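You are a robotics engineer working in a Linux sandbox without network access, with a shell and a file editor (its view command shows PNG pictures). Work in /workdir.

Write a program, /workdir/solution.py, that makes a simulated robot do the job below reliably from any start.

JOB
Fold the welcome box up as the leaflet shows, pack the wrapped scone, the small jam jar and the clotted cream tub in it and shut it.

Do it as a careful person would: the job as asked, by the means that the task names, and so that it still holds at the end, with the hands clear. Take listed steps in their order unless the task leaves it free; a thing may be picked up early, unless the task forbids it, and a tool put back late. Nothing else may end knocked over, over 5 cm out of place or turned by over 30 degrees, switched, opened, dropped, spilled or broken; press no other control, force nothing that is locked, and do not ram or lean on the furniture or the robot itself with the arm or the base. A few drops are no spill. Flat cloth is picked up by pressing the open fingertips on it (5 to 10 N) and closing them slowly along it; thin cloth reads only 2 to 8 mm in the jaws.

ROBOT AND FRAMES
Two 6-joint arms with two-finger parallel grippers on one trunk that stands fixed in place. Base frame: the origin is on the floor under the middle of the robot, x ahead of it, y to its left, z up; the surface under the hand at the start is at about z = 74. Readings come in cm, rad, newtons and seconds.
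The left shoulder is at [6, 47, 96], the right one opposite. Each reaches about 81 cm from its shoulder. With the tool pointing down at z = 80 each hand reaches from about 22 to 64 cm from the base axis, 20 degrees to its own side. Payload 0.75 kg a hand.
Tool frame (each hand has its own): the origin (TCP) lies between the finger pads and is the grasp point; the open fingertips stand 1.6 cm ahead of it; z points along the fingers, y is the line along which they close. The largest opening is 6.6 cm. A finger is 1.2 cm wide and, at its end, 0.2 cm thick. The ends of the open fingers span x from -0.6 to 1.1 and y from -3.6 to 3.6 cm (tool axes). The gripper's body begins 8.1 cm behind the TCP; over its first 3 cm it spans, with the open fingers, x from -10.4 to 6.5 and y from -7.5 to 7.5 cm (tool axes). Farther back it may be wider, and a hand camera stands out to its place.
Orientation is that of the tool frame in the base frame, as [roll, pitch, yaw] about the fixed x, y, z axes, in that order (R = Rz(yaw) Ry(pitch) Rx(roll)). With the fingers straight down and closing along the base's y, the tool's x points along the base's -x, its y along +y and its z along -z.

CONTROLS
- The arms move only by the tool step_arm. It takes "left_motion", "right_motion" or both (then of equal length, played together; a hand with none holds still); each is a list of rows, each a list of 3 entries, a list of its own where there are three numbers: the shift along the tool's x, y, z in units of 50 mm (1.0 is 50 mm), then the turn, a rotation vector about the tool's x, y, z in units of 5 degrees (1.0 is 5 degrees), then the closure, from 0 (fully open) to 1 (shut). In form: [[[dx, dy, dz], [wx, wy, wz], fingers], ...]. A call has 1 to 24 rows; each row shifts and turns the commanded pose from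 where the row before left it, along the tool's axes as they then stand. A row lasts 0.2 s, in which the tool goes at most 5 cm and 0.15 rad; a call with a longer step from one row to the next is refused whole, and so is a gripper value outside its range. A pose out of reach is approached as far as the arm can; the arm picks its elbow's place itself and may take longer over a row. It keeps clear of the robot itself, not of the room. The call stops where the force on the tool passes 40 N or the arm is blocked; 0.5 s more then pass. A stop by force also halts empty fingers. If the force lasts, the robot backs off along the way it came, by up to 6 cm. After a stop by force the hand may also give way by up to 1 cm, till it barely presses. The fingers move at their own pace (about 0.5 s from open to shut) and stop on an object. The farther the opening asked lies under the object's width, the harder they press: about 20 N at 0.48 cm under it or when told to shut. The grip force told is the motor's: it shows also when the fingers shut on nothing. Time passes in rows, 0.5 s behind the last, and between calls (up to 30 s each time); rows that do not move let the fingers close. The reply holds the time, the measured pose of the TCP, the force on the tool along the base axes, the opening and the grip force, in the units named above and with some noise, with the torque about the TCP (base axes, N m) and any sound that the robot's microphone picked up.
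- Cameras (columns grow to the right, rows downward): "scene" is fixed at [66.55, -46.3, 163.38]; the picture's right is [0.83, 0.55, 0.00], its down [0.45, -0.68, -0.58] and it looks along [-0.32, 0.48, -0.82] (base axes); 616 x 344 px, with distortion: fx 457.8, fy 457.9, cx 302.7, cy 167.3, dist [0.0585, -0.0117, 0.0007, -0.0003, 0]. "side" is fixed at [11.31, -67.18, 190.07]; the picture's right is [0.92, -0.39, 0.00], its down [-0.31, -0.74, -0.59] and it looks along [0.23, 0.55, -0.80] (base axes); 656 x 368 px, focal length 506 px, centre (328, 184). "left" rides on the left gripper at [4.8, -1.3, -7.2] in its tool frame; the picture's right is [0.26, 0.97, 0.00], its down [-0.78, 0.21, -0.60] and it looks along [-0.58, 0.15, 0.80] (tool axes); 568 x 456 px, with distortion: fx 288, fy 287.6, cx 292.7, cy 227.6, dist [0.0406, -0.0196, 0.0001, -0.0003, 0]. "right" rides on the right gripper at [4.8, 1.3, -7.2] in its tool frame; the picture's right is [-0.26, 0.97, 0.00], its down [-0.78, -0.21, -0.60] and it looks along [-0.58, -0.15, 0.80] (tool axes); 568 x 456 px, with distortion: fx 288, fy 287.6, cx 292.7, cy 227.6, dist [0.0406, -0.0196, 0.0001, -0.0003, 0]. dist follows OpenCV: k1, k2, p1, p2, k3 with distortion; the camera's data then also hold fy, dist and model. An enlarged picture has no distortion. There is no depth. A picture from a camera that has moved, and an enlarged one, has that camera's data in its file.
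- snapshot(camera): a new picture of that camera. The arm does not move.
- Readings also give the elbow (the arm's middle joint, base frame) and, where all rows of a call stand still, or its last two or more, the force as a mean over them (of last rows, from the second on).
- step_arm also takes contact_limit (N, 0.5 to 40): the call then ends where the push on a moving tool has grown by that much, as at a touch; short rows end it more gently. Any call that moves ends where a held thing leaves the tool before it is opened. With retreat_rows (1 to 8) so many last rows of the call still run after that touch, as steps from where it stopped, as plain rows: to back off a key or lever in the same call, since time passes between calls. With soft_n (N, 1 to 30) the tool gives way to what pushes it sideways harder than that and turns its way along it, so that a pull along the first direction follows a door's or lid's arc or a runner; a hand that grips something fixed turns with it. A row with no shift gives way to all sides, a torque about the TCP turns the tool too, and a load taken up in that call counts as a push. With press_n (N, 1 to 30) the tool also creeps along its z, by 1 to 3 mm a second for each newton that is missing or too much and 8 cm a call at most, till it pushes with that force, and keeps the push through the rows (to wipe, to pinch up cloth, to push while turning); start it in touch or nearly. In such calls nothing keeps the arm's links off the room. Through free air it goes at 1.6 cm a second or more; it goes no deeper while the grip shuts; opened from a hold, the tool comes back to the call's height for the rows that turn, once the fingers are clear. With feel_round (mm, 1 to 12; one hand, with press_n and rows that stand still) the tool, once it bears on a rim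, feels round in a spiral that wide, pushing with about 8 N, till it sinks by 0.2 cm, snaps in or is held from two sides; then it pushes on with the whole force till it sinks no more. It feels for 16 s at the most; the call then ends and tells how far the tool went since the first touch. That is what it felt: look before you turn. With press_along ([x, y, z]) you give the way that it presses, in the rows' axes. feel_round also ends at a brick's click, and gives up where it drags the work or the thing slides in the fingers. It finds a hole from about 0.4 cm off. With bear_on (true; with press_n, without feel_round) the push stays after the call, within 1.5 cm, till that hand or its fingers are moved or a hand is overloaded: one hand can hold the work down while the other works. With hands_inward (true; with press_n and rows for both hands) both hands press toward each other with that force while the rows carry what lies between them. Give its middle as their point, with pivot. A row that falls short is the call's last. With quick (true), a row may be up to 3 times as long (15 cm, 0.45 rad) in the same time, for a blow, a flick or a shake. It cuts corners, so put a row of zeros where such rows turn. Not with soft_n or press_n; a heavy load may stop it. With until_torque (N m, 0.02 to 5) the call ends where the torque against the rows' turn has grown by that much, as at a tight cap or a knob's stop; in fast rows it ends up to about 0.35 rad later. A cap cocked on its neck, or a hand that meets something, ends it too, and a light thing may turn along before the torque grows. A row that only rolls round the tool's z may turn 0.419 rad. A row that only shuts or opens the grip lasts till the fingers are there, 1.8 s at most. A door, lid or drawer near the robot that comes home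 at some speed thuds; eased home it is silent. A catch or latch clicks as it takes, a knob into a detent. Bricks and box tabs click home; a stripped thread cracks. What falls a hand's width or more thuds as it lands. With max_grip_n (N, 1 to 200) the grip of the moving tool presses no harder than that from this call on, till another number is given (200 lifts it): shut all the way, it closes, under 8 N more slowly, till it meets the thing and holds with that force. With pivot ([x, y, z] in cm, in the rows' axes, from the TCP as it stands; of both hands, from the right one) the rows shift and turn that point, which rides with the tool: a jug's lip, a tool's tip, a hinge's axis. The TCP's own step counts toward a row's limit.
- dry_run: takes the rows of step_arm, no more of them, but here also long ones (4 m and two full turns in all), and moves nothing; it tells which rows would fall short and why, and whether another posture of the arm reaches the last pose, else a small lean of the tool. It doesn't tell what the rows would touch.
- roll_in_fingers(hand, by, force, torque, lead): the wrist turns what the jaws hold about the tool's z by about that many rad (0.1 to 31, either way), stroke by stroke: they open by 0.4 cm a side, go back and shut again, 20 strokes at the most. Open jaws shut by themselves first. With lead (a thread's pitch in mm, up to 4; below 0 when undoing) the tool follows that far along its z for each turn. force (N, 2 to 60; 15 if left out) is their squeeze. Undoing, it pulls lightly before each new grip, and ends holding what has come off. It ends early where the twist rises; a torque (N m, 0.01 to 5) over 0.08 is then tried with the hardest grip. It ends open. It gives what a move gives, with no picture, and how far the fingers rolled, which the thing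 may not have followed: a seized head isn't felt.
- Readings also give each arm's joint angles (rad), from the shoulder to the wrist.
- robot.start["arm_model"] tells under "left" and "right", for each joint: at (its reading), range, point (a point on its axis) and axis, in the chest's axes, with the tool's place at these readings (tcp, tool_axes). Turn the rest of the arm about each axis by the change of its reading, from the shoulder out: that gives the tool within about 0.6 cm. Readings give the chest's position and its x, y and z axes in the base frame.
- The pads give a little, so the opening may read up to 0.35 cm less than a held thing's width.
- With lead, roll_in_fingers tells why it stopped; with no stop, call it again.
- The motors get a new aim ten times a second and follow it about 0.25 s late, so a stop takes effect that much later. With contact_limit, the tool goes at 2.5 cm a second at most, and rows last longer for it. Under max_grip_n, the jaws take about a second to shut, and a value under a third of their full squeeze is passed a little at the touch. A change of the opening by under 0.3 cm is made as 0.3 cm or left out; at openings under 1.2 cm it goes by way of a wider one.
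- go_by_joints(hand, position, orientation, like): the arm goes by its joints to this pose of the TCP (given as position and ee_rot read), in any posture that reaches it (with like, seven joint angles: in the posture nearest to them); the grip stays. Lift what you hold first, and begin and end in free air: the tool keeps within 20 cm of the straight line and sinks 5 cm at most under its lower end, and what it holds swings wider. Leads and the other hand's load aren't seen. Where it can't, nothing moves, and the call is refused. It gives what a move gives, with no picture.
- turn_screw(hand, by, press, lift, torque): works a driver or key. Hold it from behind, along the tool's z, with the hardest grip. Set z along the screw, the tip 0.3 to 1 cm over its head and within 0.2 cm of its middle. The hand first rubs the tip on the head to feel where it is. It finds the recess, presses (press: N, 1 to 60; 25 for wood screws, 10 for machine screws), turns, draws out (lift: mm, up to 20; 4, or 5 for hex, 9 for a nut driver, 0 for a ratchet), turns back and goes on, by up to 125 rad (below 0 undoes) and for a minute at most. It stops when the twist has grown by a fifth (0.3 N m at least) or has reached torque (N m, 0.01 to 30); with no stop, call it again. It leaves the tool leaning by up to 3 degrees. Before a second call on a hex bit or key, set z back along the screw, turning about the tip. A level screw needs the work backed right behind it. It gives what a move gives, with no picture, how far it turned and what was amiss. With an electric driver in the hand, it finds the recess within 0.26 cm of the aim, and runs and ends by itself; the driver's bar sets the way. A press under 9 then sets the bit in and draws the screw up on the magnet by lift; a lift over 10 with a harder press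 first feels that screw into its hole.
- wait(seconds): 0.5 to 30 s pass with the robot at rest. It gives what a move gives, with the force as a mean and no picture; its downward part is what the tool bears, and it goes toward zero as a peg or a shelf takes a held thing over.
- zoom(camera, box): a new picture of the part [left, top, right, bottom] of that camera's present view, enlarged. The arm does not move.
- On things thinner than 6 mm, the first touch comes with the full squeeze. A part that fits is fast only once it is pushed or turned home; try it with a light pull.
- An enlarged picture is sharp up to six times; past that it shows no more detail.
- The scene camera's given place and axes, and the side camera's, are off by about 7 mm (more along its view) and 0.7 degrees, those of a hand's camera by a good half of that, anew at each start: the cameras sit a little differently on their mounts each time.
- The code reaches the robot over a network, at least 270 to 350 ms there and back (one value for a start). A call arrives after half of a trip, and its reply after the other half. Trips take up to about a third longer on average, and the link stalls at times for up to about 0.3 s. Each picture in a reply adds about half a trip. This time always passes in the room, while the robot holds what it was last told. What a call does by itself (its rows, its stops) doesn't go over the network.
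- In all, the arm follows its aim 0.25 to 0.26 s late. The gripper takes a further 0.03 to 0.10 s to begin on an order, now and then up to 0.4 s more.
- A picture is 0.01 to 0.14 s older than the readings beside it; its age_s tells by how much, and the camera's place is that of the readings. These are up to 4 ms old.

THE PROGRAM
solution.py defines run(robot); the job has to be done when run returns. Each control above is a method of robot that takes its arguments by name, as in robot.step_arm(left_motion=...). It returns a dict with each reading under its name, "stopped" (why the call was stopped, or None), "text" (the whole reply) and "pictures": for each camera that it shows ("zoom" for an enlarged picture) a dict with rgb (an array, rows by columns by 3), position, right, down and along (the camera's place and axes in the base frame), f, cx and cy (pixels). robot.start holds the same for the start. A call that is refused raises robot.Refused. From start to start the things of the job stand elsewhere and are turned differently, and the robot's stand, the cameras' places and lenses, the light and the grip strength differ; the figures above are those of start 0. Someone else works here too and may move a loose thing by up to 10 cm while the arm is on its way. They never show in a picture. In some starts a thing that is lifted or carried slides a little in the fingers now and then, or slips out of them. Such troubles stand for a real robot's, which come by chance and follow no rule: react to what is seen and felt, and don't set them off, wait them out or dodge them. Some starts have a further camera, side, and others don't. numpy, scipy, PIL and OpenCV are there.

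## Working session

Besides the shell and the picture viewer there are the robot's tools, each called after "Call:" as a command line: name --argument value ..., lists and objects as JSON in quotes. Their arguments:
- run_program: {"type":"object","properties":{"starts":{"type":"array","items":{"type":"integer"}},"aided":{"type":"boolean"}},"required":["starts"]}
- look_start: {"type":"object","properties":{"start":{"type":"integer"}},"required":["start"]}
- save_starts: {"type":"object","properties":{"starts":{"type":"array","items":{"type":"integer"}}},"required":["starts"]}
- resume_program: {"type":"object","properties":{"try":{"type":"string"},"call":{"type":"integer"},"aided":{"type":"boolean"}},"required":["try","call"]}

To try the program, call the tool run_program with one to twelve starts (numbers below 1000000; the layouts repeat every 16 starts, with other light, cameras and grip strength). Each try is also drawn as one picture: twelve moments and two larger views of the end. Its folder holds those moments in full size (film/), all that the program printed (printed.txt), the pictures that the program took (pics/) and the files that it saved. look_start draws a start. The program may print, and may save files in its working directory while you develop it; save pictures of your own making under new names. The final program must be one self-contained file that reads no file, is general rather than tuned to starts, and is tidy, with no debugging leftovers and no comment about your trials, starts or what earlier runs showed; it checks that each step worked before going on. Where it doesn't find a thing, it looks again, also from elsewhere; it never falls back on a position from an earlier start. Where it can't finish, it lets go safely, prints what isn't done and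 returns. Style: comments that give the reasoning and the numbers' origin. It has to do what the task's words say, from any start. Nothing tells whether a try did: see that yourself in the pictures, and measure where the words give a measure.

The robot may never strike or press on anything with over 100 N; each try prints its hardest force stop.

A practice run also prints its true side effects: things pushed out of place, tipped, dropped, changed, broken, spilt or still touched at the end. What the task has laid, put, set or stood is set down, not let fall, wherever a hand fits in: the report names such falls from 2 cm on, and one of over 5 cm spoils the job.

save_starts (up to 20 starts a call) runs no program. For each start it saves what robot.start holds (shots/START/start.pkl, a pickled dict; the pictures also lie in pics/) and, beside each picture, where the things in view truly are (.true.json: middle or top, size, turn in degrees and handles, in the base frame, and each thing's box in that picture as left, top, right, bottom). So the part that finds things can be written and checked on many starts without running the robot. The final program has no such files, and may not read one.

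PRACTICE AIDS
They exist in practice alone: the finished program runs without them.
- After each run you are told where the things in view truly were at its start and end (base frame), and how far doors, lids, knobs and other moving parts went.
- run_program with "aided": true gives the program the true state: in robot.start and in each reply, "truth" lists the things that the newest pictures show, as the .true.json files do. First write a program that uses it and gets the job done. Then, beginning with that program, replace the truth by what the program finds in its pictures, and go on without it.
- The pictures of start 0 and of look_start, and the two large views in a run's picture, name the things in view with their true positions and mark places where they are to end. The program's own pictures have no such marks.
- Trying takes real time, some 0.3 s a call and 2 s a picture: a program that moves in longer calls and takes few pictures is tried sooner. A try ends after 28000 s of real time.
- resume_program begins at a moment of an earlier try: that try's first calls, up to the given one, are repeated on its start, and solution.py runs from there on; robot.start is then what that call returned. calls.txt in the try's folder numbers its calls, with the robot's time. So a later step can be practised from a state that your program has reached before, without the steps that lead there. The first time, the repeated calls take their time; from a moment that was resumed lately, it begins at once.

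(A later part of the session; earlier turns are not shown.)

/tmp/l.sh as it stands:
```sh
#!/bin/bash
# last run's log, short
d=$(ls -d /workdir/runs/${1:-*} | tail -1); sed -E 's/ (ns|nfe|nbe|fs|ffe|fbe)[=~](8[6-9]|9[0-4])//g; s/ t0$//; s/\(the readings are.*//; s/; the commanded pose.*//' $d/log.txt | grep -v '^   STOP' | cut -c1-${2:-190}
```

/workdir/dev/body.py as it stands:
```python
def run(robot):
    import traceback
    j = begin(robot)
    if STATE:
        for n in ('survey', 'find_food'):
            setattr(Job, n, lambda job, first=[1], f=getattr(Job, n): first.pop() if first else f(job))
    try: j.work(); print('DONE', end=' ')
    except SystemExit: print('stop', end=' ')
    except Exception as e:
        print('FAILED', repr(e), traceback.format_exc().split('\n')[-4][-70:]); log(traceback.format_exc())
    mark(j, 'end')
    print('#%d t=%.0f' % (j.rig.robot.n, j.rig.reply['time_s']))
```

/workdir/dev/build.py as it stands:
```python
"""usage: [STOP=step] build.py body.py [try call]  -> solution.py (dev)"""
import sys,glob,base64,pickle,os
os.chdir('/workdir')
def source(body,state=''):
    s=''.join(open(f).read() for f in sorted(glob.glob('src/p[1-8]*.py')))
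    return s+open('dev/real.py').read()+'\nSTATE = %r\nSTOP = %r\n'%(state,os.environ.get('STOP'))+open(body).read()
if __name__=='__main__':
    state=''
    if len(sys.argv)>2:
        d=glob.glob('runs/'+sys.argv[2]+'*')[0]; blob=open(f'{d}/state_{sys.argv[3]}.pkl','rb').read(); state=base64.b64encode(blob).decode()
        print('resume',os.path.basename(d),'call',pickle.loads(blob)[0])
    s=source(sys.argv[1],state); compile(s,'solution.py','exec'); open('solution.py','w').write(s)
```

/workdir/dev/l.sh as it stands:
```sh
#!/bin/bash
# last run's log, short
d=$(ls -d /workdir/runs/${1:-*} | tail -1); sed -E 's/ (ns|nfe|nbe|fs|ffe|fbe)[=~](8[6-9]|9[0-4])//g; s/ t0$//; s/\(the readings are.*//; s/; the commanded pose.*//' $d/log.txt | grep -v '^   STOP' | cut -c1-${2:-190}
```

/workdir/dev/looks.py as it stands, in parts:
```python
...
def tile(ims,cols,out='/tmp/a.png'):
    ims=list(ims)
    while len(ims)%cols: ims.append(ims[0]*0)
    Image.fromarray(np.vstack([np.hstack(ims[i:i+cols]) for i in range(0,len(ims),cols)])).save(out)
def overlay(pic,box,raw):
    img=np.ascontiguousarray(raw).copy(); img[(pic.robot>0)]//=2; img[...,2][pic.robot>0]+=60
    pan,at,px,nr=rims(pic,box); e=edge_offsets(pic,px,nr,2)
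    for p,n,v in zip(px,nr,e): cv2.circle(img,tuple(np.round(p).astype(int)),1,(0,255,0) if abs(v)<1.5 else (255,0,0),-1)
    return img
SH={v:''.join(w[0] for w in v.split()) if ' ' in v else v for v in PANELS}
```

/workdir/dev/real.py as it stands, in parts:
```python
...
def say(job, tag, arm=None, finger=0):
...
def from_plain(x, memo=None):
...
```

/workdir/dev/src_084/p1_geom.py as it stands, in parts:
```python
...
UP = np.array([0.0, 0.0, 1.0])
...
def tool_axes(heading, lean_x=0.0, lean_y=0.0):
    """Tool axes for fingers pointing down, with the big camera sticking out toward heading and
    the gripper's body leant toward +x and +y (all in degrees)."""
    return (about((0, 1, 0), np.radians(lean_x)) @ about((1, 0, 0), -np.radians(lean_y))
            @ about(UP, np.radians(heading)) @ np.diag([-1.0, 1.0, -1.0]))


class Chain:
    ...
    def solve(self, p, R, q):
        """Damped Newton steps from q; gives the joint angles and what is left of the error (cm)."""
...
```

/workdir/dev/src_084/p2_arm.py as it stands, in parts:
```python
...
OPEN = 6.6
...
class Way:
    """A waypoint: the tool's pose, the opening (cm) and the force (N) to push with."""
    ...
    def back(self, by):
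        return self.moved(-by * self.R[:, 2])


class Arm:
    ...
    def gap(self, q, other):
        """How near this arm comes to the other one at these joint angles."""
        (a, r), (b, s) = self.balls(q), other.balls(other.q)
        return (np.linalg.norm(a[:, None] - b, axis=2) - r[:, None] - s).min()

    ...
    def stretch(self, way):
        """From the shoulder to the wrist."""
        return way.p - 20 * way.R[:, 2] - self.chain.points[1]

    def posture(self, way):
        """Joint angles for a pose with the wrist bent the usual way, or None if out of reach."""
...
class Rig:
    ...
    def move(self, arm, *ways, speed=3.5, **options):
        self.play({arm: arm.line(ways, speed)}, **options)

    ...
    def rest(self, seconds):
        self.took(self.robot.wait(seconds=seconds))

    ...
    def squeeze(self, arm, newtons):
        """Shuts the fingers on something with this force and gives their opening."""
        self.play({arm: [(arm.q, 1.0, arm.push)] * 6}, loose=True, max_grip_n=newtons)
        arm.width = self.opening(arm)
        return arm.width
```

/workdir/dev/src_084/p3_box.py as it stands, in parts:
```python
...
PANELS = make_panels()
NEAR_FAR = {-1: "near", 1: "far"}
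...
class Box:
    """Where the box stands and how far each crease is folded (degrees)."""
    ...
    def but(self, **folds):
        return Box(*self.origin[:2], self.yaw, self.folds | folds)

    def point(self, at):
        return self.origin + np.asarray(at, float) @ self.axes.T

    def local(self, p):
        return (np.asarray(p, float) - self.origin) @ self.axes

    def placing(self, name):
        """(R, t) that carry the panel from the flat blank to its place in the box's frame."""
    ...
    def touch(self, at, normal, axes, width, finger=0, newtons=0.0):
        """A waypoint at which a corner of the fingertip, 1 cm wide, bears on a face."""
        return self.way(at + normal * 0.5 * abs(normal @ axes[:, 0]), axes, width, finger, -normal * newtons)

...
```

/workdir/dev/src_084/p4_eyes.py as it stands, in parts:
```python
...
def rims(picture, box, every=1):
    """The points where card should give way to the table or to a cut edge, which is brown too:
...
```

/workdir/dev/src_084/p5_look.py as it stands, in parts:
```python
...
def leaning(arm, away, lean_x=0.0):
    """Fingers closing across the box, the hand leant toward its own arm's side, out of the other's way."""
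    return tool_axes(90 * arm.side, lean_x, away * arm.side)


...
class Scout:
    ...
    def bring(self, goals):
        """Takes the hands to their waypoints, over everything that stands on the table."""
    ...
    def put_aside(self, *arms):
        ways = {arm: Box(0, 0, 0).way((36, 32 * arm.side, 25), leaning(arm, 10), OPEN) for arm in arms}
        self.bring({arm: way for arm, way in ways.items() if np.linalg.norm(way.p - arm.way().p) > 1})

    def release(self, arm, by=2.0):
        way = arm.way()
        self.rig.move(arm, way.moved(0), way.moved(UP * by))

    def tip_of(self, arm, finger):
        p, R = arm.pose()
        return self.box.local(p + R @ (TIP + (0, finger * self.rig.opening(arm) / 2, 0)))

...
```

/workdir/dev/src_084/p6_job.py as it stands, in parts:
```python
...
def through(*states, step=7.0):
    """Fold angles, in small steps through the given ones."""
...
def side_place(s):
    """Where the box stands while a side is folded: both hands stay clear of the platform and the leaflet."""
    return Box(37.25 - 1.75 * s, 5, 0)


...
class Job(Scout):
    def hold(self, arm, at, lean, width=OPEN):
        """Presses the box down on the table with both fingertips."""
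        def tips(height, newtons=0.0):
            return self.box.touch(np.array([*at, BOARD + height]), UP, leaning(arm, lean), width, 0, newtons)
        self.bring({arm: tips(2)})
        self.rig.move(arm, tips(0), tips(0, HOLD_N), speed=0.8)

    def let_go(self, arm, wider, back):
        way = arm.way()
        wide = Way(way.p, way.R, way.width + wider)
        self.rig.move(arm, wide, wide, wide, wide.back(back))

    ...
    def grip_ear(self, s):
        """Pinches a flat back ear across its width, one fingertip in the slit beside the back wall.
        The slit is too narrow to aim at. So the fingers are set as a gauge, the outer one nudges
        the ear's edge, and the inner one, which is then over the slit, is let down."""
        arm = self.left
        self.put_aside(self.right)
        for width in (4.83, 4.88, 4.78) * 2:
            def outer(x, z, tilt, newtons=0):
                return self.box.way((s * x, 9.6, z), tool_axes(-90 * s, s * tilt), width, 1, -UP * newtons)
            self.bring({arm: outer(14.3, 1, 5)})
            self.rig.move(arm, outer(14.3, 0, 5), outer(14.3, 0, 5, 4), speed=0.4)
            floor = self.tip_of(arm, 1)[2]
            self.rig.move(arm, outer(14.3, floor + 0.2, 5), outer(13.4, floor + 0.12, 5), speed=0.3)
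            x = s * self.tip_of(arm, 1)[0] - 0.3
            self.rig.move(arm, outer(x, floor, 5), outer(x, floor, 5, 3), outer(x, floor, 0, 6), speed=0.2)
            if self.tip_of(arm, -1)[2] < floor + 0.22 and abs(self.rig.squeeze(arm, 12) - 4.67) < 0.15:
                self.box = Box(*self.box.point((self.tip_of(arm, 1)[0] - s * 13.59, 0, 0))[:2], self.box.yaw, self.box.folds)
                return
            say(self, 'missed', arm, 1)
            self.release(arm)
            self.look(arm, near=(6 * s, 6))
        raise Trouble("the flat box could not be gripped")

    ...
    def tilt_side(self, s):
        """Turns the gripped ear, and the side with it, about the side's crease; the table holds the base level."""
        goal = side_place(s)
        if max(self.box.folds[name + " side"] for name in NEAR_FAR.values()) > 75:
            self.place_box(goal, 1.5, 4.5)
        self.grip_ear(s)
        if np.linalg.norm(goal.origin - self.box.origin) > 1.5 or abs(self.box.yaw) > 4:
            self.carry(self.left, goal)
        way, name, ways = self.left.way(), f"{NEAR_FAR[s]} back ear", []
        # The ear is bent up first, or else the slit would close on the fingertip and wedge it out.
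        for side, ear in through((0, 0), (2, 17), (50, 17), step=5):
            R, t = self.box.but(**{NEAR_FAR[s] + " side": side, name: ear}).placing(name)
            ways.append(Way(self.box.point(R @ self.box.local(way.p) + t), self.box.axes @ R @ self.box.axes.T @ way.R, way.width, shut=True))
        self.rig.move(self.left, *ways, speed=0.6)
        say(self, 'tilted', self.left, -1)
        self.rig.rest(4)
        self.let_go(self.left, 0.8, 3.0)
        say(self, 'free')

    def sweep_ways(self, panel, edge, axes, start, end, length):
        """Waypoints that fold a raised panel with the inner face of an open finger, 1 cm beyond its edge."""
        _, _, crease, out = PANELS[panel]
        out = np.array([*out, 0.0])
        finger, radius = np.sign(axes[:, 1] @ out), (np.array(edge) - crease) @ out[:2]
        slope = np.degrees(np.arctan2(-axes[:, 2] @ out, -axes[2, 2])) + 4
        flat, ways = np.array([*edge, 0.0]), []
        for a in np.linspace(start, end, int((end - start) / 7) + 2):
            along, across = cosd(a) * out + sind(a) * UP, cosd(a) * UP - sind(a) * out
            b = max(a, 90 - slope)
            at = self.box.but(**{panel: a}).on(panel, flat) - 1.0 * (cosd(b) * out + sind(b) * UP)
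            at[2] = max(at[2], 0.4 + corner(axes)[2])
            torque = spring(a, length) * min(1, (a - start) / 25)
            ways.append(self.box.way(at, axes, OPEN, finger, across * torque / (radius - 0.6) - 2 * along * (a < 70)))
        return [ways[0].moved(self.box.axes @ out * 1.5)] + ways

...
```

```bash
cd /workdir; python3 - <<'EOF'
import re
p='src/p6_job.py'; s=open(p).read()
old=s[s.index("        arm = self.left\n        self.put_aside(self.right)\n        for width in (4.83"):s.index("            say(self, 'missed', arm, 1)")]
new='''        arm = self.left
        self.put_aside(self.right)
        for width in (4.83, 4.88, 4.78) * 2:
            def outer(x, z, tilt, newtons=0):
                return self.box.way((s * x, 9.6, z), leaning(arm, 0, s * tilt), width, -s, -UP * newtons)
            self.bring({arm: outer(14.3, 1, 5)})
            self.rig.move(arm, outer(14.3, 0, 5), outer(14.3, 0, 5, 4), speed=0.4)
            floor = self.tip_of(arm, -s)[2]
            self.rig.move(arm, outer(14.3, floor + 0.2, 5), outer(13.4, floor + 0.12, 5), speed=0.3)
            x = s * self.tip_of(arm, -s)[0] - 0.3
            self.rig.move(arm, outer(x, floor, 5), outer(x, floor, 5, 3), outer(x, floor, 0, 6), speed=0.2)
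            if self.tip_of(arm, s)[2] < floor + 0.22 and abs(self.rig.squeeze(arm, 12) - 4.67) < 0.15:
                self.box = Box(*self.box.point((self.tip_of(arm, -s)[0] - s * 13.59, 0, 0))[:2], self.box.yaw, self.box.folds)
                return
'''
s=s.replace(old,new).replace("say(self, 'missed', arm, 1)","say(self, 'missed', arm, -s)")
old=s[s.index("        way, name, ways = self.left.way(), f\"{NEAR_FAR[s]} back ear\", []"):s.index("    def sweep_ways")]
new='''        self.hold(self.right, (-2 * s, -2), 38)
        way, name, ways = self.left.way(), f"{NEAR_FAR[s]} back ear", []
        # The ear is bent up first, or else the slit would close on the fingertip and wedge it.
        for side, ear in through((0, 0), (2, 17), (54, 17), step=7):
            R, t = self.box.but(**{NEAR_FAR[s] + " side": side, name: ear}).placing(name)
            ways.append(Way(self.box.point(R @ self.box.local(way.p) + t), self.box.axes @ R @ self.box.axes.T @ way.R, way.width, shut=True))
        self.rig.move(self.left, *ways, speed=0.8, loose=True)
        say(self, 'tilted', self.left, s)
        self.rig.rest(2.5)
        say(self, 'rested', self.left, s)
        self.let_go(self.left, 0.5, 3.5)
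        say(self, 'free', self.left, s)
        self.release(self.right)

'''
s=s.replace(old,new)
open(p,'w').write(s)
EOF
cat > /tmp/k1.py <<'EOF'
import sys,pickle; sys.path.insert(0,'/workdir/dev')
import build, numpy as np
src=build.source('/workdir/dev/body.py'); G={'__name__':'m'}; exec(src,G); globals().update(G)
def load(f):
    n,truth,plain=pickle.load(open(f,'rb')); return from_plain(plain)
if __name__=='m':
    pass
EOF
cat > /tmp/k2.py <<'EOF'
exec(open('/tmp/k1.py').read())
j=load('runs/084_start10/state_143.pkl')
for s in (-1,1):
    box=side_place(s); arm=j.left
    way=box.way((s*13.59,9.6,0),leaning(arm,0),4.67,-s); q=arm.posture(way)
    j.right.q=j.right.posture(box.touch(np.array([-2*s,-2,.3]),UP,leaning(j.right,38),OPEN))
    name=f"{NEAR_FAR[s]} back ear"
    for side,ear in through((0,0),(2,17),(54,17),step=14):
        R,t=box.but(**{NEAR_FAR[s]+" side":side,name:ear}).placing(name)
        w=Way(box.point(R@box.local(way.p)+t),R@way.R,4.67)
        q,e=arm.solve(w,q); print(s,round(side),round(ear),q.round(2),round(e,2),round(arm.gap(q,j.right),1),round(arm.gap(arm.solve(w.back(3.5),q)[0],j.right),1),round(np.linalg.norm(arm.stretch(w.back(3.5))),1))
print(j.left.chain.limits.round(2).tolist())
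EOF
python3 /tmp/k2.py
```

```text
-1 0 0 [0.94 0.52 1.95 0.12 0.67 2.52] 0.0 9.3 10.5 38.9
-1 1 8 [0.97 0.58 1.82 0.03 0.87 2.61] 0.0 8.1 8.9 42.3
-1 2 17 [ 1.    0.65  1.69 -0.02  1.07  2.66] 0.0 7.0 7.4 45.6
-1 15 17 [0.91 0.71 1.56 0.15 1.25 2.44] 0.0 5.8 5.8 48.6
-1 28 17 [0.84 0.82 1.4  0.28 1.46 2.28] 0.0 4.8 4.6 51.8
-1 41 17 [0.78 0.95 1.21 0.38 1.7  2.18] 0.0 3.1 2.8 55.2
-1 54 17 [0.73 1.1  1.   0.47 1.94 2.12] 0.0 2.6 1.8 58.4
1 0 0 [0.63 0.84 1.28 0.12 1.01 2.21] 0.0 9.3 10.5 52.0
1 1 8 [ 0.68  0.9   1.16 -0.02  1.16  2.32] 0.0 8.1 8.9 54.0
1 2 17 [ 0.73  0.97  1.02 -0.13  1.33  2.39] 0.0 7.0 7.4 56.2
1 15 17 [ 0.79  0.86  1.26 -0.32  1.1   2.63] 0.0 5.8 5.8 52.4
1 28 17 [ 0.86  0.79  1.44 -0.59  0.97  2.94] 0.0 4.8 4.6 49.0
1 41 17 [ 0.93  0.78  1.57 -0.9   0.93  3.03] 5.83 3.1 2.4 46.3
1 54 17 [ 1.    0.81  1.65 -1.17  1.01  3.03] 12.85 2.6 2.8 44.5
[[-3.05, 3.05], [-1.82, 1.22], [0.03, 3.11], [-3.05, 3.05], [-1.83, 2.2], [-3.05, 3.05]]
```

```bash
cd /workdir; cp dev/src_084/p6_job.py src/p6_job.py; python3 - <<'EOF'
p='src/p6_job.py'; s=open(p).read()
s=s.replace("self.box.way((s * x, 9.6, z), tool_axes(-90 * s, s * tilt)","self.box.way((s * x, 11.0, z), tool_axes(-90 * s, s * tilt)")
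old=s[s.index("        # The ear is bent up first"):s.index("    def sweep_ways")]
new='''        # The ear is bent up as well, or else the slit would close on the fingertip and wedge it.
        for side, ear in through((0, 0), (2, 15), (25, 20), (54, 20), step=7):
            R, t = self.box.but(**{NEAR_FAR[s] + " side": side, name: ear}).placing(name)
            ways.append(Way(self.box.point(R @ self.box.local(way.p) + t), self.box.axes @ R @ self.box.axes.T @ way.R, way.width, shut=True))
        self.rig.move(self.left, *ways, speed=0.8, loose=True)
        say(self, 'tilted', self.left, -1)
        self.rig.rest(2.5)
        say(self, 'rested', self.left, -1)
        self.let_go(self.left, 0.5, 3.0)
        say(self, 'free', self.left, -1)

'''
s=s.replace(old,new)
open(p,'w').write(s)
EOF
STOP='fold the far' python3 dev/build.py dev/body.py 084_start10 143
```

```text
resume 084_start10 call 143
```

Call:
resume_program --try "084_start10" --call 143 --aided true

```text
start 10: the program ran to its end; ended at 505 s after 88 calls; force stops 0; side effects: cream tea box on the floor; picture: runs/086_start10/film.png
truly, at the start (base frame, cm): welcome box middle [46.8, 7.2, 74.1], turned 12.0 degrees; wrapped scone middle [45.0, -20.7, 75.5], turned -175.0 degrees; welcome box inside top [46.8, 7.4, 74.3], turned 12.0 degrees; small jam jar middle [34.2, -26.5, 75.6], turned 109.0 degrees; clotted cream tub middle [65.6, -10.0, 75.3], turned -94.0 degrees; welcome box left side middle [35.8, 4.9, 74.1], turned to -0.0 degrees (shut 90.0, open 0.0); welcome box left back ear middle [33.6, 15.4, 74.1], turned to 0.0 degrees (shut 90.0, open 0.0); welcome box left front ear middle [38.0, -5.6, 74.1], turned to -0.0 degrees (shut 90.0, open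 0.0); welcome box back wall middle [44.6, 17.8, 74.1], turned to -0.0 degrees (shut 90.0, open 0.0); welcome box front wall middle [49.1, -3.4, 74.1], turned to -0.0 degrees (shut 90.0, open 0.0); welcome box wall top middle [49.7, -6.3, 74.1], turned to -0.0 degrees (shut 90.0, open 0.0); welcome box left lid wing middle [32.4, 26.1, 74.1], turned to 0.0 degrees (shut 90.0, open 0.0); welcome box inner wall middle [50.3, -9.2, 74.1], turned to -0.0 degrees (shut 90.0, open 0.0); welcome box lid middle [42.5, 27.9, 74.1], turned to 0.0 degrees (shut 90.0, open 0.0); welcome box right side middle [57.9, 9.5, 74.1], turned to -0.0 degrees (shut 90.0, open 0.0); welcome box right back ear middle [55.7, 20.1, 74.1], turned to 0.0 degrees (shut 90.0, open 0.0)
truly, at the end (base frame, cm): welcome box middle [37.7, 15.8, 0.2], turned 41.0 degrees; wrapped scone middle [53.9, -25.6, 75.5], turned 176.0 degrees; small jam jar middle [61.4, -26.0, 75.6], turned 94.0 degrees; clotted cream tub middle [65.6, -10.0, 75.3], turned -94.0 degrees
truly, parts that move: welcome box left side turns from 90 (shut) to 0 (open) degrees: -0 at the start, -0 to 95.5 on the way, 90 at the end; welcome box left back ear turns from 90 (shut) to 0 (open) degrees: 0 at the start, -41.6 to 0 on the way, -41.6 at the end; welcome box left front ear turns from 90 (shut) to 0 (open) degrees: -0 at the start, -41.6 to -0 on the way, -41.6 at the end; welcome box back wall turns from 90 (shut) to 0 (open) degrees: -0 at the start, -1.4 to 0.2 on the way, -1 at the end; welcome box front wall turns from 90 (shut) to 0 (open) degrees: -0 at the start, -0 to 0.4 on the way, 0.3 at the end; welcome box wall top turns from 90 (shut) to 0 (open) degrees: -0 at the start, -0 to -0 on the way, 0 at the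 end; welcome box left lid wing turns from 90 (shut) to 0 (open) degrees: 0 at the start, 0 to 0 on the way, 0 at the end; welcome box inner wall turns from 90 (shut) to 0 (open) degrees: -0 at the start, -0 to -0 on the way, 0 at the end
  #185 lift the far side ! again
  #208 lift the far side ! again
FAILED Trouble('the box was lost from sight')   File "solution.py", line 1018, in look
#231 t=504
```

```bash
cd /workdir; dev/l.sh
```

```text
[143 t=292] lift the far side
  #154 look 0.85 err(0.18 -0.12 0.5) 
  #162 tilted tip[8.88, 11.0, 0.9] F[2, -2, 4] w4.66 box(34.5 4.7 -0.1) nfe~-42 nbe=-42 fs=48 fbe=4 t2
  #163 rested tip[8.89, 10.92, 0.8] F[0, 3, 4] w4.66 box(34.5 4.8 0.4) nfe~-42 nbe=-42 fs=48 fbe=4 t1
  #164 free tip[8.91, 10.91, 1.79] F[6, -8, -8] w5.14 box(32.2 3.9 1.0) nfe~-42 nbe=-42 fs=24 fbe=7 t5
   SOUND heard: thud, thud
  #170 look 0.00 err(4.88 -0.51 -45.3) fs-26 fbe-4
  #177 look 0.07 err(26.35 -40.95 -4.9) fs-24 fbe-4
  #184 look 0.06 err(22.49 -40.55 -23.5) fs-23 fbe-4
  #185 ! again 
  #193 look 0.00 err(4.88 0.29 -45.3) fs-26 fbe-4
  #200 look 0.08 err(26.66 -40.94 -3.8) fs-25 fbe-4
  #207 look 0.04 err(26.02 -41.08 -19.6) fs-26 fbe-4
  #208 ! again 
  #216 look 0.00 err(4.88 -2.51 -41.3) fs-26 fbe-4
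  #223 look 0.07 err(26.70 -41.16 -2.6) fs-24 fbe-4
  #230 look 0.06 err(36.25 -27.28 -21.7) fbe-4
Traceback (most recent call last):
  File "solution.py", line 1906, in run
    try: j.work(); print('DONE', end=' ')
         ~~~~~~^^
  File "solution.py", line 1735, in work
    self.attempt(*step)
    ~~~~~~~~~~~~^^^^^^^
  File "solution.py", line 1894, in dev_attempt
    _attempt(job, name, action, outcomes)
    ~~~~~~~~^^^^^^^^^^^^^^^^^^^^^^^^^^^^^
  File "solution.py", line 1722, in attempt
    self.persist(self.look, self.left, self.right, outcomes=outcomes, near=(0, 8 * (self.box.folds["front"] == 90)))
    ~~~~~~~~~~~~^^^^^^^^^^^^^^^^^^^^^^^^^^^^^^^^^^^^^^^^^^^^^^^^^^^^^^^^^^^^^^^^^^^^^^^^^^^^^^^^^^^^^^^^^^^^^^^^^^^^
  File "solution.py", line 1709, in persist
    return action(*args, **options)
  File "solution.py", line 1018, in look
    raise Trouble("the box was lost from sight")
<run_path>.Trouble: the box was lost from sight
```

```bash
cd /workdir; cp dev/src_084/p6_job.py src/p6_job.py; python3 - <<'EOF'
p='src/p6_job.py'; s=open(p).read()
old=s[s.index("        way, name, ways = self.left.way(), f\"{NEAR_FAR[s]} back ear\", []"):s.index("    def sweep_ways")]
new='''        way, name = self.left.way(), f"{NEAR_FAR[s]} back ear"

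        def turned(side, ear):
            R, t = self.box.but(**{NEAR_FAR[s] + " side": side, name: ear}).placing(name)
            return Way(self.box.point(R @ self.box.local(way.p) + t), self.box.axes @ R @ self.box.axes.T @ way.R, way.width, shut=True)

        # The ear is bent up first, or else the slit would close on the fingertip and squeeze it out.
        self.rig.move(self.left, *[turned(*state) for state in through((0, 0), (2, 17), (52, 17))], speed=0.8, loose=True)
        say(self, 'tilted', self.left, -1)
        self.rig.rest(3.5)
        self.rig.move(self.left, *[turned(*state) for state in through((52, 17), (29, 4))], speed=1.5, loose=True)
        say(self, 'back', self.left, -1)
        # The fingertip may be stuck in the slit by now, and would take the box along.
        self.hold(self.right, (-2 * s, -2.5), 35)
        say(self, 'held', self.left, -1)
        self.let_go(self.left, 0.5, 3.0)
        say(self, 'free', self.left, -1)
        self.release(self.right)

'''
s=s.replace(old,new)
open(p,'w').write(s)
EOF
STOP='fold the far' python3 dev/build.py dev/body.py 084_start10 143
```

```text
resume 084_start10 call 143
```

Call:
resume_program --try "084_start10" --call 143 --aided true

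```text
start 10: the program ran to its end; ended at 374 s after 33 calls; force stops 0; side effects: none; picture: runs/087_start10/film.png
truly, at the start (base frame, cm): welcome box middle [46.8, 7.2, 74.1], turned 12.0 degrees; wrapped scone middle [45.0, -20.7, 75.5], turned -175.0 degrees; welcome box inside top [46.8, 7.4, 74.3], turned 12.0 degrees; small jam jar middle [34.2, -26.5, 75.6], turned 109.0 degrees; clotted cream tub middle [65.6, -10.0, 75.3], turned -94.0 degrees; welcome box left side middle [35.8, 4.9, 74.1], turned to -0.0 degrees (shut 90.0, open 0.0); welcome box left back ear middle [33.6, 15.4, 74.1], turned to 0.0 degrees (shut 90.0, open 0.0); welcome box left front ear middle [38.0, -5.6, 74.1], turned to -0.0 degrees (shut 90.0, open 0.0); welcome box back wall middle [44.6, 17.8, 74.1], turned to -0.0 degrees (shut 90.0, open 0.0); welcome box front wall middle [49.1, -3.4, 74.1], turned to -0.0 degrees (shut 90.0, open 0.0); welcome box wall top middle [49.7, -6.3, 74.1], turned to -0.0 degrees (shut 90.0, open 0.0); welcome box left lid wing middle [32.4, 26.1, 74.1], turned to 0.0 degrees (shut 90.0, open 0.0); welcome box inner wall middle [50.3, -9.2, 74.1], turned to -0.0 degrees (shut 90.0, open 0.0); welcome box lid middle [42.5, 27.9, 74.1], turned to 0.0 degrees (shut 90.0, open 0.0); welcome box right side middle [57.9, 9.5, 74.1], turned to -0.0 degrees (shut 90.0, open 0.0); welcome box right back ear middle [55.7, 20.1, 74.1], turned to 0.0 degrees (shut 90.0, open 0.0)
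truly, at the end (base frame, cm): welcome box middle [35.2, 4.7, 74.2], turned -1.0 degrees; wrapped scone middle [53.9, -25.6, 75.5], turned 176.0 degrees; welcome box inside top [35.3, 4.8, 74.3], turned -1.0 degrees; small jam jar middle [61.4, -26.0, 75.6], turned 94.0 degrees; clotted cream tub middle [65.6, -10.0, 75.3], turned -94.0 degrees; welcome box left front ear middle [24.4, -5.1, 76.8], turned to -41.5 degrees (shut 90.0, open 0.0); welcome box wall top middle [34.9, -9.1, 74.2], turned to -0.0 degrees (shut 90.0, open 0.0); welcome box front wall middle [35.0, -6.2, 74.2], turned to 0.4 degrees (shut 90.0, open 0.0); welcome box inner wall middle [34.8, -12.1, 74.2], turned to 0.0 degrees (shut 90.0, open 0.0); welcome box left side middle [26.6, 4.9, 76.8], turned to 89.7 degrees (shut 90.0, open 0.0); welcome box right front ear middle [46.0, -6.4, 75.3], turned to 0.4 degrees (shut 90.0, open 0.0); welcome box lid flap middle [36.0, 35.6, 74.2], turned to -0.0 degrees (shut 90.0, open 0.0); welcome box right side middle [46.3, 4.4, 75.3], turned to 25.2 degrees (shut 90.0, open 0.0); welcome box lid middle [35.8, 25.8, 74.2], turned to 0.0 degrees (shut 90.0, open 0.0); welcome box left back ear middle [24.9, 14.9, 76.8], turned to -41.5 degrees (shut 90.0, open 0.0); welcome box right lid wing middle [46.0, 25.9, 74.2], turned to 0.3 degrees (shut 90.0, open 0.0)
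truly, parts that move: welcome box left side turns from 90 (shut) to 0 (open) degrees: -0 at the start, -0 to 95.5 on the way, 89.7 at the end; welcome box left back ear turns from 90 (shut) to 0 (open) degrees: 0 at the start, -41.6 to 0 on the way, -41.5 at the end; welcome box left front ear turns from 90 (shut) to 0 (open) degrees: -0 at the start, -41.6 to -0 on the way, -41.5 at the end; welcome box back wall turns from 90 (shut) to 0 (open) degrees: -0 at the start, -1.7 to 0.2 on the way, 0 at the end; welcome box front wall turns from 90 (shut) to 0 (open) degrees: -0 at the start, -0 to 0.5 on the way, 0.4 at the end; welcome box wall top turns from 90 (shut) to 0 (open) degrees: -0 at the start, -0 to -0 on the way, -0 at the end; welcome box left lid wing turns from 90 (shut) to 0 (open) degrees: 0 at the start, 0 to 0 on the way, 0 at the end; welcome box inner wall turns from 90 (shut) to 0 (open) degrees: -0 at the start, -0 to -0 on the way, 0 at the end
stop #176 t=373
```

```bash
cd /workdir; dev/l.sh | head -20; for r in 084_start0 084_start14 083_start4 083_start2; do echo == $r; dev/l.sh $r | grep -A40 'shut the box' | head -24; done
```

```text
[143 t=292] lift the far side
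  #154 look 0.84 err(0.15 -0.10 0.1) 
  #161 tilted tip[8.98, 9.43, 0.66] F[2, -3, 3] w4.66 box(34.8 4.8 0.6) nfe~-42 nbe=-42 fs=49 fbe=5 t1
  #163 back tip[9.06, 9.44, 0.19] F[-1, 1, -5] w4.66 box(34.7 5.2 -1.4) nfe~-42 nbe=-42 fs=27
  #166 held tip[8.94, 9.45, 0.31] F[-1, -1, -7] w4.66 box(34.9 5.1 -1.4) nfe=-42 nbe~-42 fs=26 fbe=5
  #167 free tip[7.27, 9.53, 2.52] F[9, -8, -6] w5.18 box(34.9 5.0 -1.5) nfe=-42 nbe~-42 fs=25 fbe=3
  #176 look 0.90 err(0.23 -0.05 -0.0) 
  => box(34.9 5.1 -1.4) nfe=-42 nbe=-42 fs=25 fbe~3
[176 t=373] fold the far side
== 084_start0
[623 t=1386] shut the box
  #631 look 0.67 err(-0.02 -0.18 0.4) top-3 inner+4 flap+6
  #645 look 0.43 err(0.06 0.16 -0.1) inner+4 nfe+3
  #648 look 0.50 err(0.44 -0.19 0.2) inner+4 lid+3
  #651 took tip[3.47, -3.22, 10.28] F[11, 15, -1] w6.59 box(35.6 3.0 -0.2) front=90 top=93 inner=86 back=90 lid=67 flap=59 nw=103 fw=102
  #653 behind tip[1.75, 8.8, 4.15] F[-6, 8, 4] w5.00 box(35.6 2.8 0.3) front=90 top=93 inner=86 back=90 lid=67 flap=59 nw~103 fw=102
  #654 near tip[3.61, -8.17, 10.05] F[-10, -14, 0] w5.15 box(35.6 2.8 -0.2) front=90 top=93 inner=86 back=90 lid=66 flap=59 nw~103 fw=102
  #655 bent tip[3.4, -5.52, 8.93] F[11, 8, -1] w3.40 box(35.6 2.4 0.6) front=90 top=93 inner=86 back=90 lid=65 flap=123 nw~103 fw=102
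  #656 bent tip[3.45, -5.84, 6.57] F[2, 0, 5] w3.46 box(35.5 2.4 0.6) front=90 top=93 inner=86 back=90 lid=74 flap=125 nw~103 fw=102
  #657 in tip[3.5, -2.62, 8.78] F[-8, -7, 4] w6.59 box(35.6 2.1 -0.4) front=90 top=93 inner=86 back=90 lid=73 flap=95 nw~103 fw=102
  #658 l84 tip[3.51, -2.31, 8.67] F[1, 6, 18] w6.59 box(35.6 2.1 -0.4) front=90 top=93 inner=86 back=86 lid=78 flap=90 nw~103 fw=102
  #659 l89 tip[3.54, -2.26, 8.66] F[-3, -1, 30] w6.59 box(35.6 2.1 -0.2) front=89 top=93 inner=86 back=86 lid=78 flap=90 nw~103 fw=102
  #660 l91 tip[3.53, -2.28, 8.67] F[-3, -3, 32] w6.59 box(35.7 2.2 -0.3) front=89 top=93 inner=86 back=86 lid=78 flap=90 nw~103 fw=101
  #661 l92 tip[3.57, -2.25, 8.67] F[-4, -4, 32] w6.59 box(35.7 2.2 -0.2) front=89 top=93 inner=86 back=86 lid=78 flap=90 nw~103 fw=101
  #663 free 
  #671 look 0.47 err(0.13 0.34 0.1) inner+4 back+20 lid-20 flap-8 nfe+3
  => box(35.8 1.7 -1.2) front=90 top=93 inner=86 back~51 lid=46 flap=69 nw=103 fw=101
[671 t=1490] shut the box
  #679 look 0.38 err(-0.00 0.11 0.3) inner+4 back+20 lid-20 flap-8 nfe+3
  #682 look 0.59 err(-0.65 -0.08 1.6) inner+4 back+20 lid-20 flap-7 nfe+3
  #693 look 0.27 err(0.20 0.20 -0.5) inner+4 back+9 lid-13 nfe+3 nbe-15 fbe-16
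  #696 look 0.45 err(0.12 0.41 -0.2) inner+4 back+7 lid-8 flap+6 nfe+3 nbe-12 fbe-13
  #699 took tip[3.36, -2.36, 10.92] F[8, 8, -1] w6.59 box(36.9 -3.4 3.6) front=90 top=93 inner=86 back=86 lid=68 flap=69 nw=103 fw=102
  #702 behind tip[1.02, 9.23, 4.12] F[-6, 8, 4] w5.04 box(36.9 -3.4 3.7) front=90 top=93 inner=86 back=86 lid=68 flap=69 nw~103 fw=102
== 084_start14
[717 t=1589] shut the box
  #725 look 0.70 err(0.21 -0.19 0.4) top-3 inner+4
  #739 look 0.44 err(0.27 0.14 0.2) inner+4
  #742 look 0.53 err(0.18 -0.23 0.4) inner+4
  #745 took tip[3.16, -3.26, 10.35] F[10, 15, -1] w6.58 box(35.5 2.9 0.5) front=90 top=93 inner=86 back=90 lid=67 flap=57 nw=102 fw=101
  #747 behind tip[1.13, 8.8, 4.14] F[-7, 7, 4] w5.02 box(35.5 2.8 0.6) front=90 top=93 inner=86 back=90 lid=66 flap=57 nw~102 fw=101
  #748 near tip[3.19, -8.38, 10.21] F[-10, -15, 1] w5.22 box(35.6 2.8 0.6) front=90 top=93 inner=86 back=90 lid=67 flap=57 nw~102 fw=101
  #749 bent tip[3.1, -5.66, 8.94] F[12, 8, -3] w3.42 box(35.6 2.4 0.9) front=90 top=93 inner=86 back=90 lid=67 flap=124 nw~102 fw=101
  #750 bent tip[3.09, -5.99, 6.68] F[3, 0, 5] w3.46 box(35.5 2.4 0.7) front=90 top=93 inner=86 back=90 lid=74 flap=122 nw~102 fw=101
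  #751 in tip[3.09, -3.21, 8.45] F[-9, -10, 2] w6.59 box(35.5 2.3 0.7) front=90 top=93 inner=86 back=90 lid=75 flap=68 nw~102 fw=101
  #752 l84 tip[3.03, -3.57, 6.96] F[1, 4, 6] w6.59 box(35.5 2.3 0.5) front=90 top=93 inner=86 back=90 lid=83 flap=58 nw~102 fw=101
  #753 l89 tip[3.08, -3.56, 6.48] F[-1, 0, 13] w6.56 box(35.5 2.3 0.5) front=90 top=93 inner=86 back=90 lid=86 flap=45 nw~102 fw=101
  #754 l91 tip[3.02, -3.53, 6.51] F[-2, -1, 16] w6.58 box(35.6 2.4 0.5) front=90 top=93 inner=86 back=90 lid=86 flap=46 nw~102 fw=101
  #755 l92 tip[3.06, -3.59, 6.51] F[-4, -4, 18] w6.58 box(35.6 2.5 0.5) front=90 top=93 inner=86 back=90 lid=86 flap=46 nw~102 fw=101
  #757 free 
  #765 look 0.57 err(0.16 0.07 -0.2) inner+3 back+4 lid+3 nw+4
  => box(35.7 2.5 1.2) front=90 top=93 inner=87 back=49 lid=49 flap=54 nw=102 fw=101
[765 t=1692] shut the box
  #772 look 0.42 err(0.57 -0.36 0.1) inner+3 back+4
  #775 look 0.47 err(1.00 -0.38 -0.2) inner+3 back+4 nw+4
  #785 look 0.40 err(0.14 1.02 -0.1) inner+3 back+4 lid-6 flap-8 nw+3
  #788 look 0.54 err(-0.25 0.08 0.1) inner+3 back+4 lid-4 nw+3
  #791 took tip[2.79, -2.83, 11.08] F[7, 9, 1] w6.58 box(36.5 2.5 -2.5) front=90 top=92 inner=87 back=86 lid=73 flap=54 nw=103 fw=101
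  #794 behind tip[0.84, 9.21, 4.13] F[-9, 7, 4] w4.98 box(36.5 2.1 -2.5) front=90 top=92 inner=87 back=85 lid=69 flap=56 nw~103 fw=101
== 083_start4
[780 t=1724] shut the box
  #788 look 0.71 err(0.09 -0.20 -0.2) top+11 inner-10
  #802 look 0.48 err(0.18 0.07 -0.4) top+11 inner-10 flap-5
  #805 took tip[3.12, -3.03, 10.39] F[11, 14, -1] w6.59 box(35.3 4.0 0.6) front=90 top=79 inner=100 back=90 lid=67 flap=58 nw=101 fw=101
  #808 behind tip[1.3, 8.9, 4.1] F[-8, 7, 4] w5.02 box(35.3 3.9 0.6) front=90 top=79 inner=100 back=90 lid=66 flap=58 nw~101 fw=101
  #809 near tip[3.27, -8.22, 10.32] F[-11, -15, 0] w5.33 box(35.3 3.9 0.3) front=90 top=79 inner=100 back=90 lid=67 flap=58 nw~101 fw=101
  #810 bent tip[3.05, -5.42, 8.9] F[11, 9, -2] w3.38 box(35.4 3.6 0.5) front=90 top=79 inner=100 back=90 lid=66 flap=126 nw~101 fw=101
  #811 bent tip[3.11, -5.78, 6.55] F[2, 0, 6] w3.44 box(35.3 3.5 0.4) front=90 top=79 inner=100 back=90 lid=74 flap=125 nw~101 fw=101
  #812 in tip[3.13, -2.97, 8.43] F[-9, -8, 3] w6.61 box(35.3 3.5 0.4) front=90 top=79 inner=100 back=89 lid=77 flap=96 nw~101 fw=101
  #813 l84 tip[3.05, -3.56, 6.56] F[3, 3, 4] w6.61 box(35.3 3.5 0.4) front=90 top=79 inner=100 back=90 lid=85 flap=94 nw~101 fw=101
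  #814 l89 tip[3.06, -3.65, 5.55] F[2, 2, 5] w6.61 box(35.3 3.5 0.7) front=90 top=79 inner=100 back=90 lid=90 flap=90 nw~101 fw=101
  #815 l91 tip[3.06, -3.7, 5.12] F[2, 3, 5] w6.61 box(35.3 3.5 0.7) front=90 top=79 inner=100 back=90 lid=92 flap=88 nw~101 fw=101
  #816 l92 tip[3.05, -3.69, 5.09] F[-2, -2, 6] w6.61 box(35.3 3.5 0.7) front=90 top=79 inner=100 back=90 lid=92 flap=88 nw~101 fw=101
  #818 free 
  #826 look 0.66 err(0.11 0.21 -0.7) top+11 inner-10 flap-33
  => box(35.3 3.5 0.7) front=90 top=79 inner=100 back~88 lid=93 flap=87 nw=101 fw=101
== 083_start2
[640 t=1388] shut the box
  #647 look 0.67 err(0.03 -0.16 -0.2) nfe+4
  #661 look 0.40 err(0.07 0.24 -0.0) lid-11 flap+7 nfe+4
  #664 look 0.53 err(0.20 -0.21 -1.8) nfe+4
  #667 took tip[3.06, -3.27, 10.25] F[9, 13, -2] w6.60 box(35.7 4.6 0.4) front=90 top=88 inner=92 back=90 lid=67 flap=58 nw=101 fw=102
  #669 behind tip[1.33, 8.76, 4.16] F[-6, 6, 4] w5.03 box(35.8 4.3 -0.4) front=90 top=88 inner=92 back=90 lid=66 flap=58 nw~101 fw=102
  #670 near tip[3.14, -8.31, 10.08] F[-11, -16, 0] w5.25 box(35.8 4.3 -0.5) front=90 top=88 inner=92 back=90 lid=67 flap=58 nw~101 fw=102
  #671 bent tip[2.96, -5.71, 8.82] F[11, 8, -2] w3.41 box(35.8 4.1 -0.6) front=90 top=88 inner=92 back=90 lid=68 flap=124 nw~101 fw=102
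  #672 bent tip[2.91, -6.02, 6.5] F[2, 0, 5] w3.43 box(35.8 4.1 -0.6) front=90 top=88 inner=92 back=90 lid=75 flap=120 nw~101 fw=102
  #673 in tip[3.07, -3.12, 8.43] F[-6, -6, 2] w6.60 box(35.8 4.0 -1.4) front=90 top=88 inner=92 back=88 lid=78 flap=95 nw~101 fw=102
  #674 l84 tip[3.03, -3.68, 6.76] F[1, 3, 5] w6.60 box(35.8 4.0 -1.4) front=90 top=88 inner=92 back=90 lid=85 flap=94 nw~101 fw=102
  #675 l89 tip[2.99, -3.89, 5.58] F[0, 2, 4] w6.60 box(35.8 4.0 -1.4) front=90 top=88 inner=92 back=90 lid=90 flap=90 nw~101 fw=102
  #676 l91 tip[2.98, -3.91, 5.16] F[1, 2, 5] w6.60 box(35.8 4.0 -1.4) front=90 top=88 inner=92 back=90 lid=92 flap=88 nw~101 fw=102
  #677 l92 tip[2.99, -3.9, 5.03] F[2, 2, 5] w6.60 box(35.8 4.0 -1.4) front=90 top=88 inner=92 back=90 lid=92 flap=88 nw~101 fw=102
  #679 free 
  #687 look 0.45 err(0.18 -0.25 0.2) back-31 lid-76 flap-28 nfe+4
  => box(35.8 4.0 -1.4) front=90 top=88 inner=92 back~88 lid=93 flap=86 nw=101 fw=102
[687 t=1488] shut the box
  #694 look 0.48 err(0.10 -0.50 0.1) back-31 lid-76 flap-28 nfe+4
  #706 look 0.80 err(-0.12 -0.20 0.2) flap-18 nfe+4
  #709 took tip[2.99, -3.25, 10.04] F[0, 0, -7] w6.60 box(35.8 4.1 -1.3) front=90 top=88 inner=92 back=88 lid=93 flap=86 nw=101 fw=102
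  #711 behind tip[0.89, 8.89, 4.18] F[-7, 5, 3] w5.01 box(35.8 3.7 -1.3) front=90 top=88 inner=92 back=88 lid=93 flap=86 nw~101 fw=102
  #712 near tip[2.87, -7.79, 9.62] F[-10, -14, 0] w5.04 box(35.8 3.6 -1.1) front=90 top=88 inner=92 back=88 lid=93 flap=86 nw~101 fw=102
  #713 bent tip[2.51, -4.55, 8.8] F[10, 11, -4] w3.34 box(35.7 3.0 -1.4) front=90 top=88 inner=92 back=88 lid=93 flap=87 nw~101 fw=102
```

```bash
cd /workdir; cat /tmp/v.py; cat dev/looks.py; python3 /tmp/v.py 084_start0 645 671; 
```

```text
exec(open('/workdir/dev/looks.py').read())
ims=[]
for a in sys.argv[2:]:
    r,n=a.split(':') if ':' in a else (sys.argv[1],a)
    d=load(glob.glob('/workdir/runs/%s*/look_%04d.pkl'%(r,int(n)))[0])
    for P,p in zip(d['P'],d['pics']): ims.append(overlay(P,Box(*d['found']),p['rgb']))
tile(ims,min(3,len(ims)))
import pickle,glob,sys,time
from PIL import Image
exec(''.join(open(f).read() for f in sorted(glob.glob('/workdir/src/p[1-5]*.py'))))
np.set_printoptions(precision=2,suppress=True,linewidth=200)
def load(f):
    d=pickle.load(open(f,'rb')); d['file']=f
    d['P']=[Picture(p,(p['p'],p['R'])) for p in d['pics']]; d['T']=Box(*d['true']); d['G']=Box(*d['guess']); return d
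def files(pat): return sorted(sum((glob.glob('/workdir/runs/%s*/look_*.pkl'%p) for p in pat.split()),[]))
def tile(ims,cols,out='/tmp/a.png'):
    ims=list(ims)
    while len(ims)%cols: ims.append(ims[0]*0)
    Image.fromarray(np.vstack([np.hstack(ims[i:i+cols]) for i in range(0,len(ims),cols)])).save(out)
def overlay(pic,box,raw):
    img=np.ascontiguousarray(raw).copy(); img[(pic.robot>0)]//=2; img[...,2][pic.robot>0]+=60
    pan,at,px,nr=rims(pic,box); e=edge_offsets(pic,px,nr,2)
    for p,n,v in zip(px,nr,e): cv2.circle(img,tuple(np.round(p).astype(int)),1,(0,255,0) if abs(v)<1.5 else (255,0,0),-1)
    return img
SH={v:''.join(w[0] for w in v.split()) if ' ' in v else v for v in PANELS}
```

View /tmp/a.png

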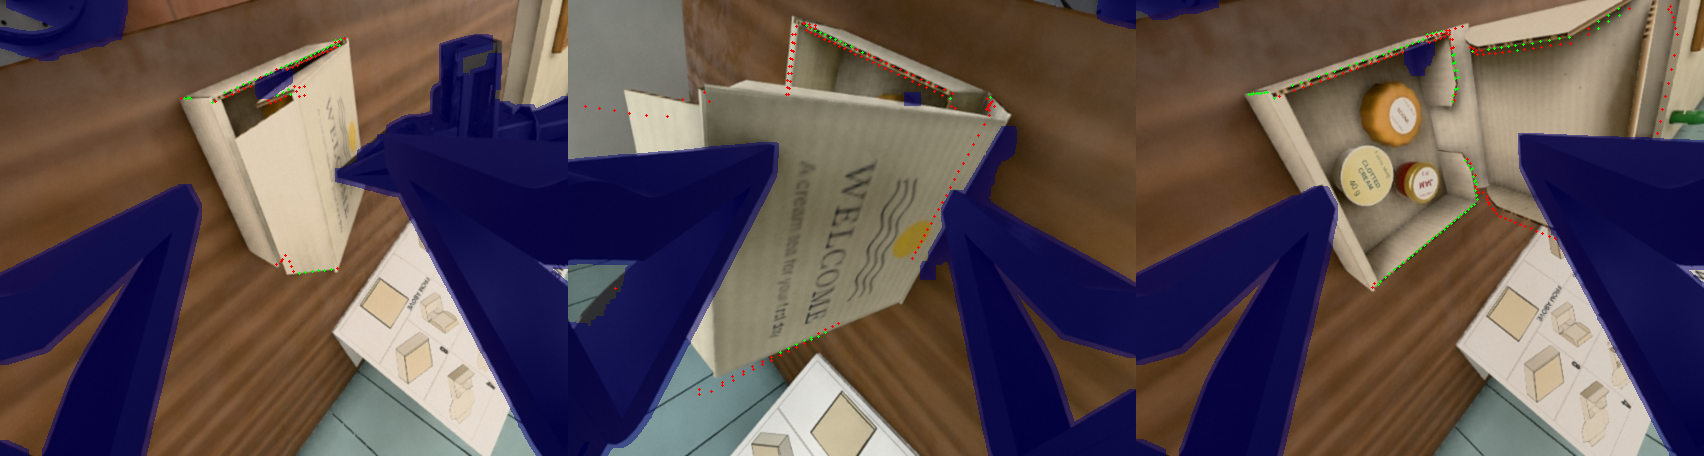

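```bash
cd /workdir; cat > /tmp/t1.py <<'EOF'
exec(open('/workdir/dev/looks.py').read())
ims=[]
for r,n in (('084_start0',645),('083_start4',826),('083_start2',687)):
    d=load(glob.glob('/workdir/runs/%s*/look_%04d.pkl'%(r,n))[0])
    for P,p in zip(d['P'],d['pics']):
        pan,at,px,nr=rims(P,d['T']); print(r,n,{SH[list(PANELS)[k]]:int(c) for k,c in zip(*np.unique(pan,return_counts=True))})
        ims.append(overlay(P,d['T'],p['rgb']))
tile(ims,3)
EOF
python3 /tmp/t1.py
```

```text
084_start0 645 {'front': 7, 'top': 1, 'back': 4, 'lid': 4, 'flap': 10, 'ns': 48, 'nw': 7, 'nbe': 3, 'fs': 1}
083_start4 826 {'base': 7, 'front': 15, 'top': 9, 'inner': 14, 'back': 17, 'lid': 19, 'ns': 51, 'nfe': 2, 'nbe': 1, 'fs': 13, 'fw': 20}
083_start4 826 {'front': 13, 'top': 2, 'inner': 3, 'back': 30, 'lid': 50, 'ns': 49, 'nfe': 2, 'nbe': 2, 'fs': 19, 'fw': 22}
083_start2 687 {'front': 25, 'top': 21, 'inner': 4, 'back': 2, 'lid': 25, 'ns': 51, 'nfe': 3, 'fs': 25, 'fw': 23}
083_start2 687 {'front': 14, 'top': 2, 'inner': 2, 'back': 29, 'lid': 50, 'ns': 50, 'nbe': 2, 'fs': 18, 'fw': 20}
```

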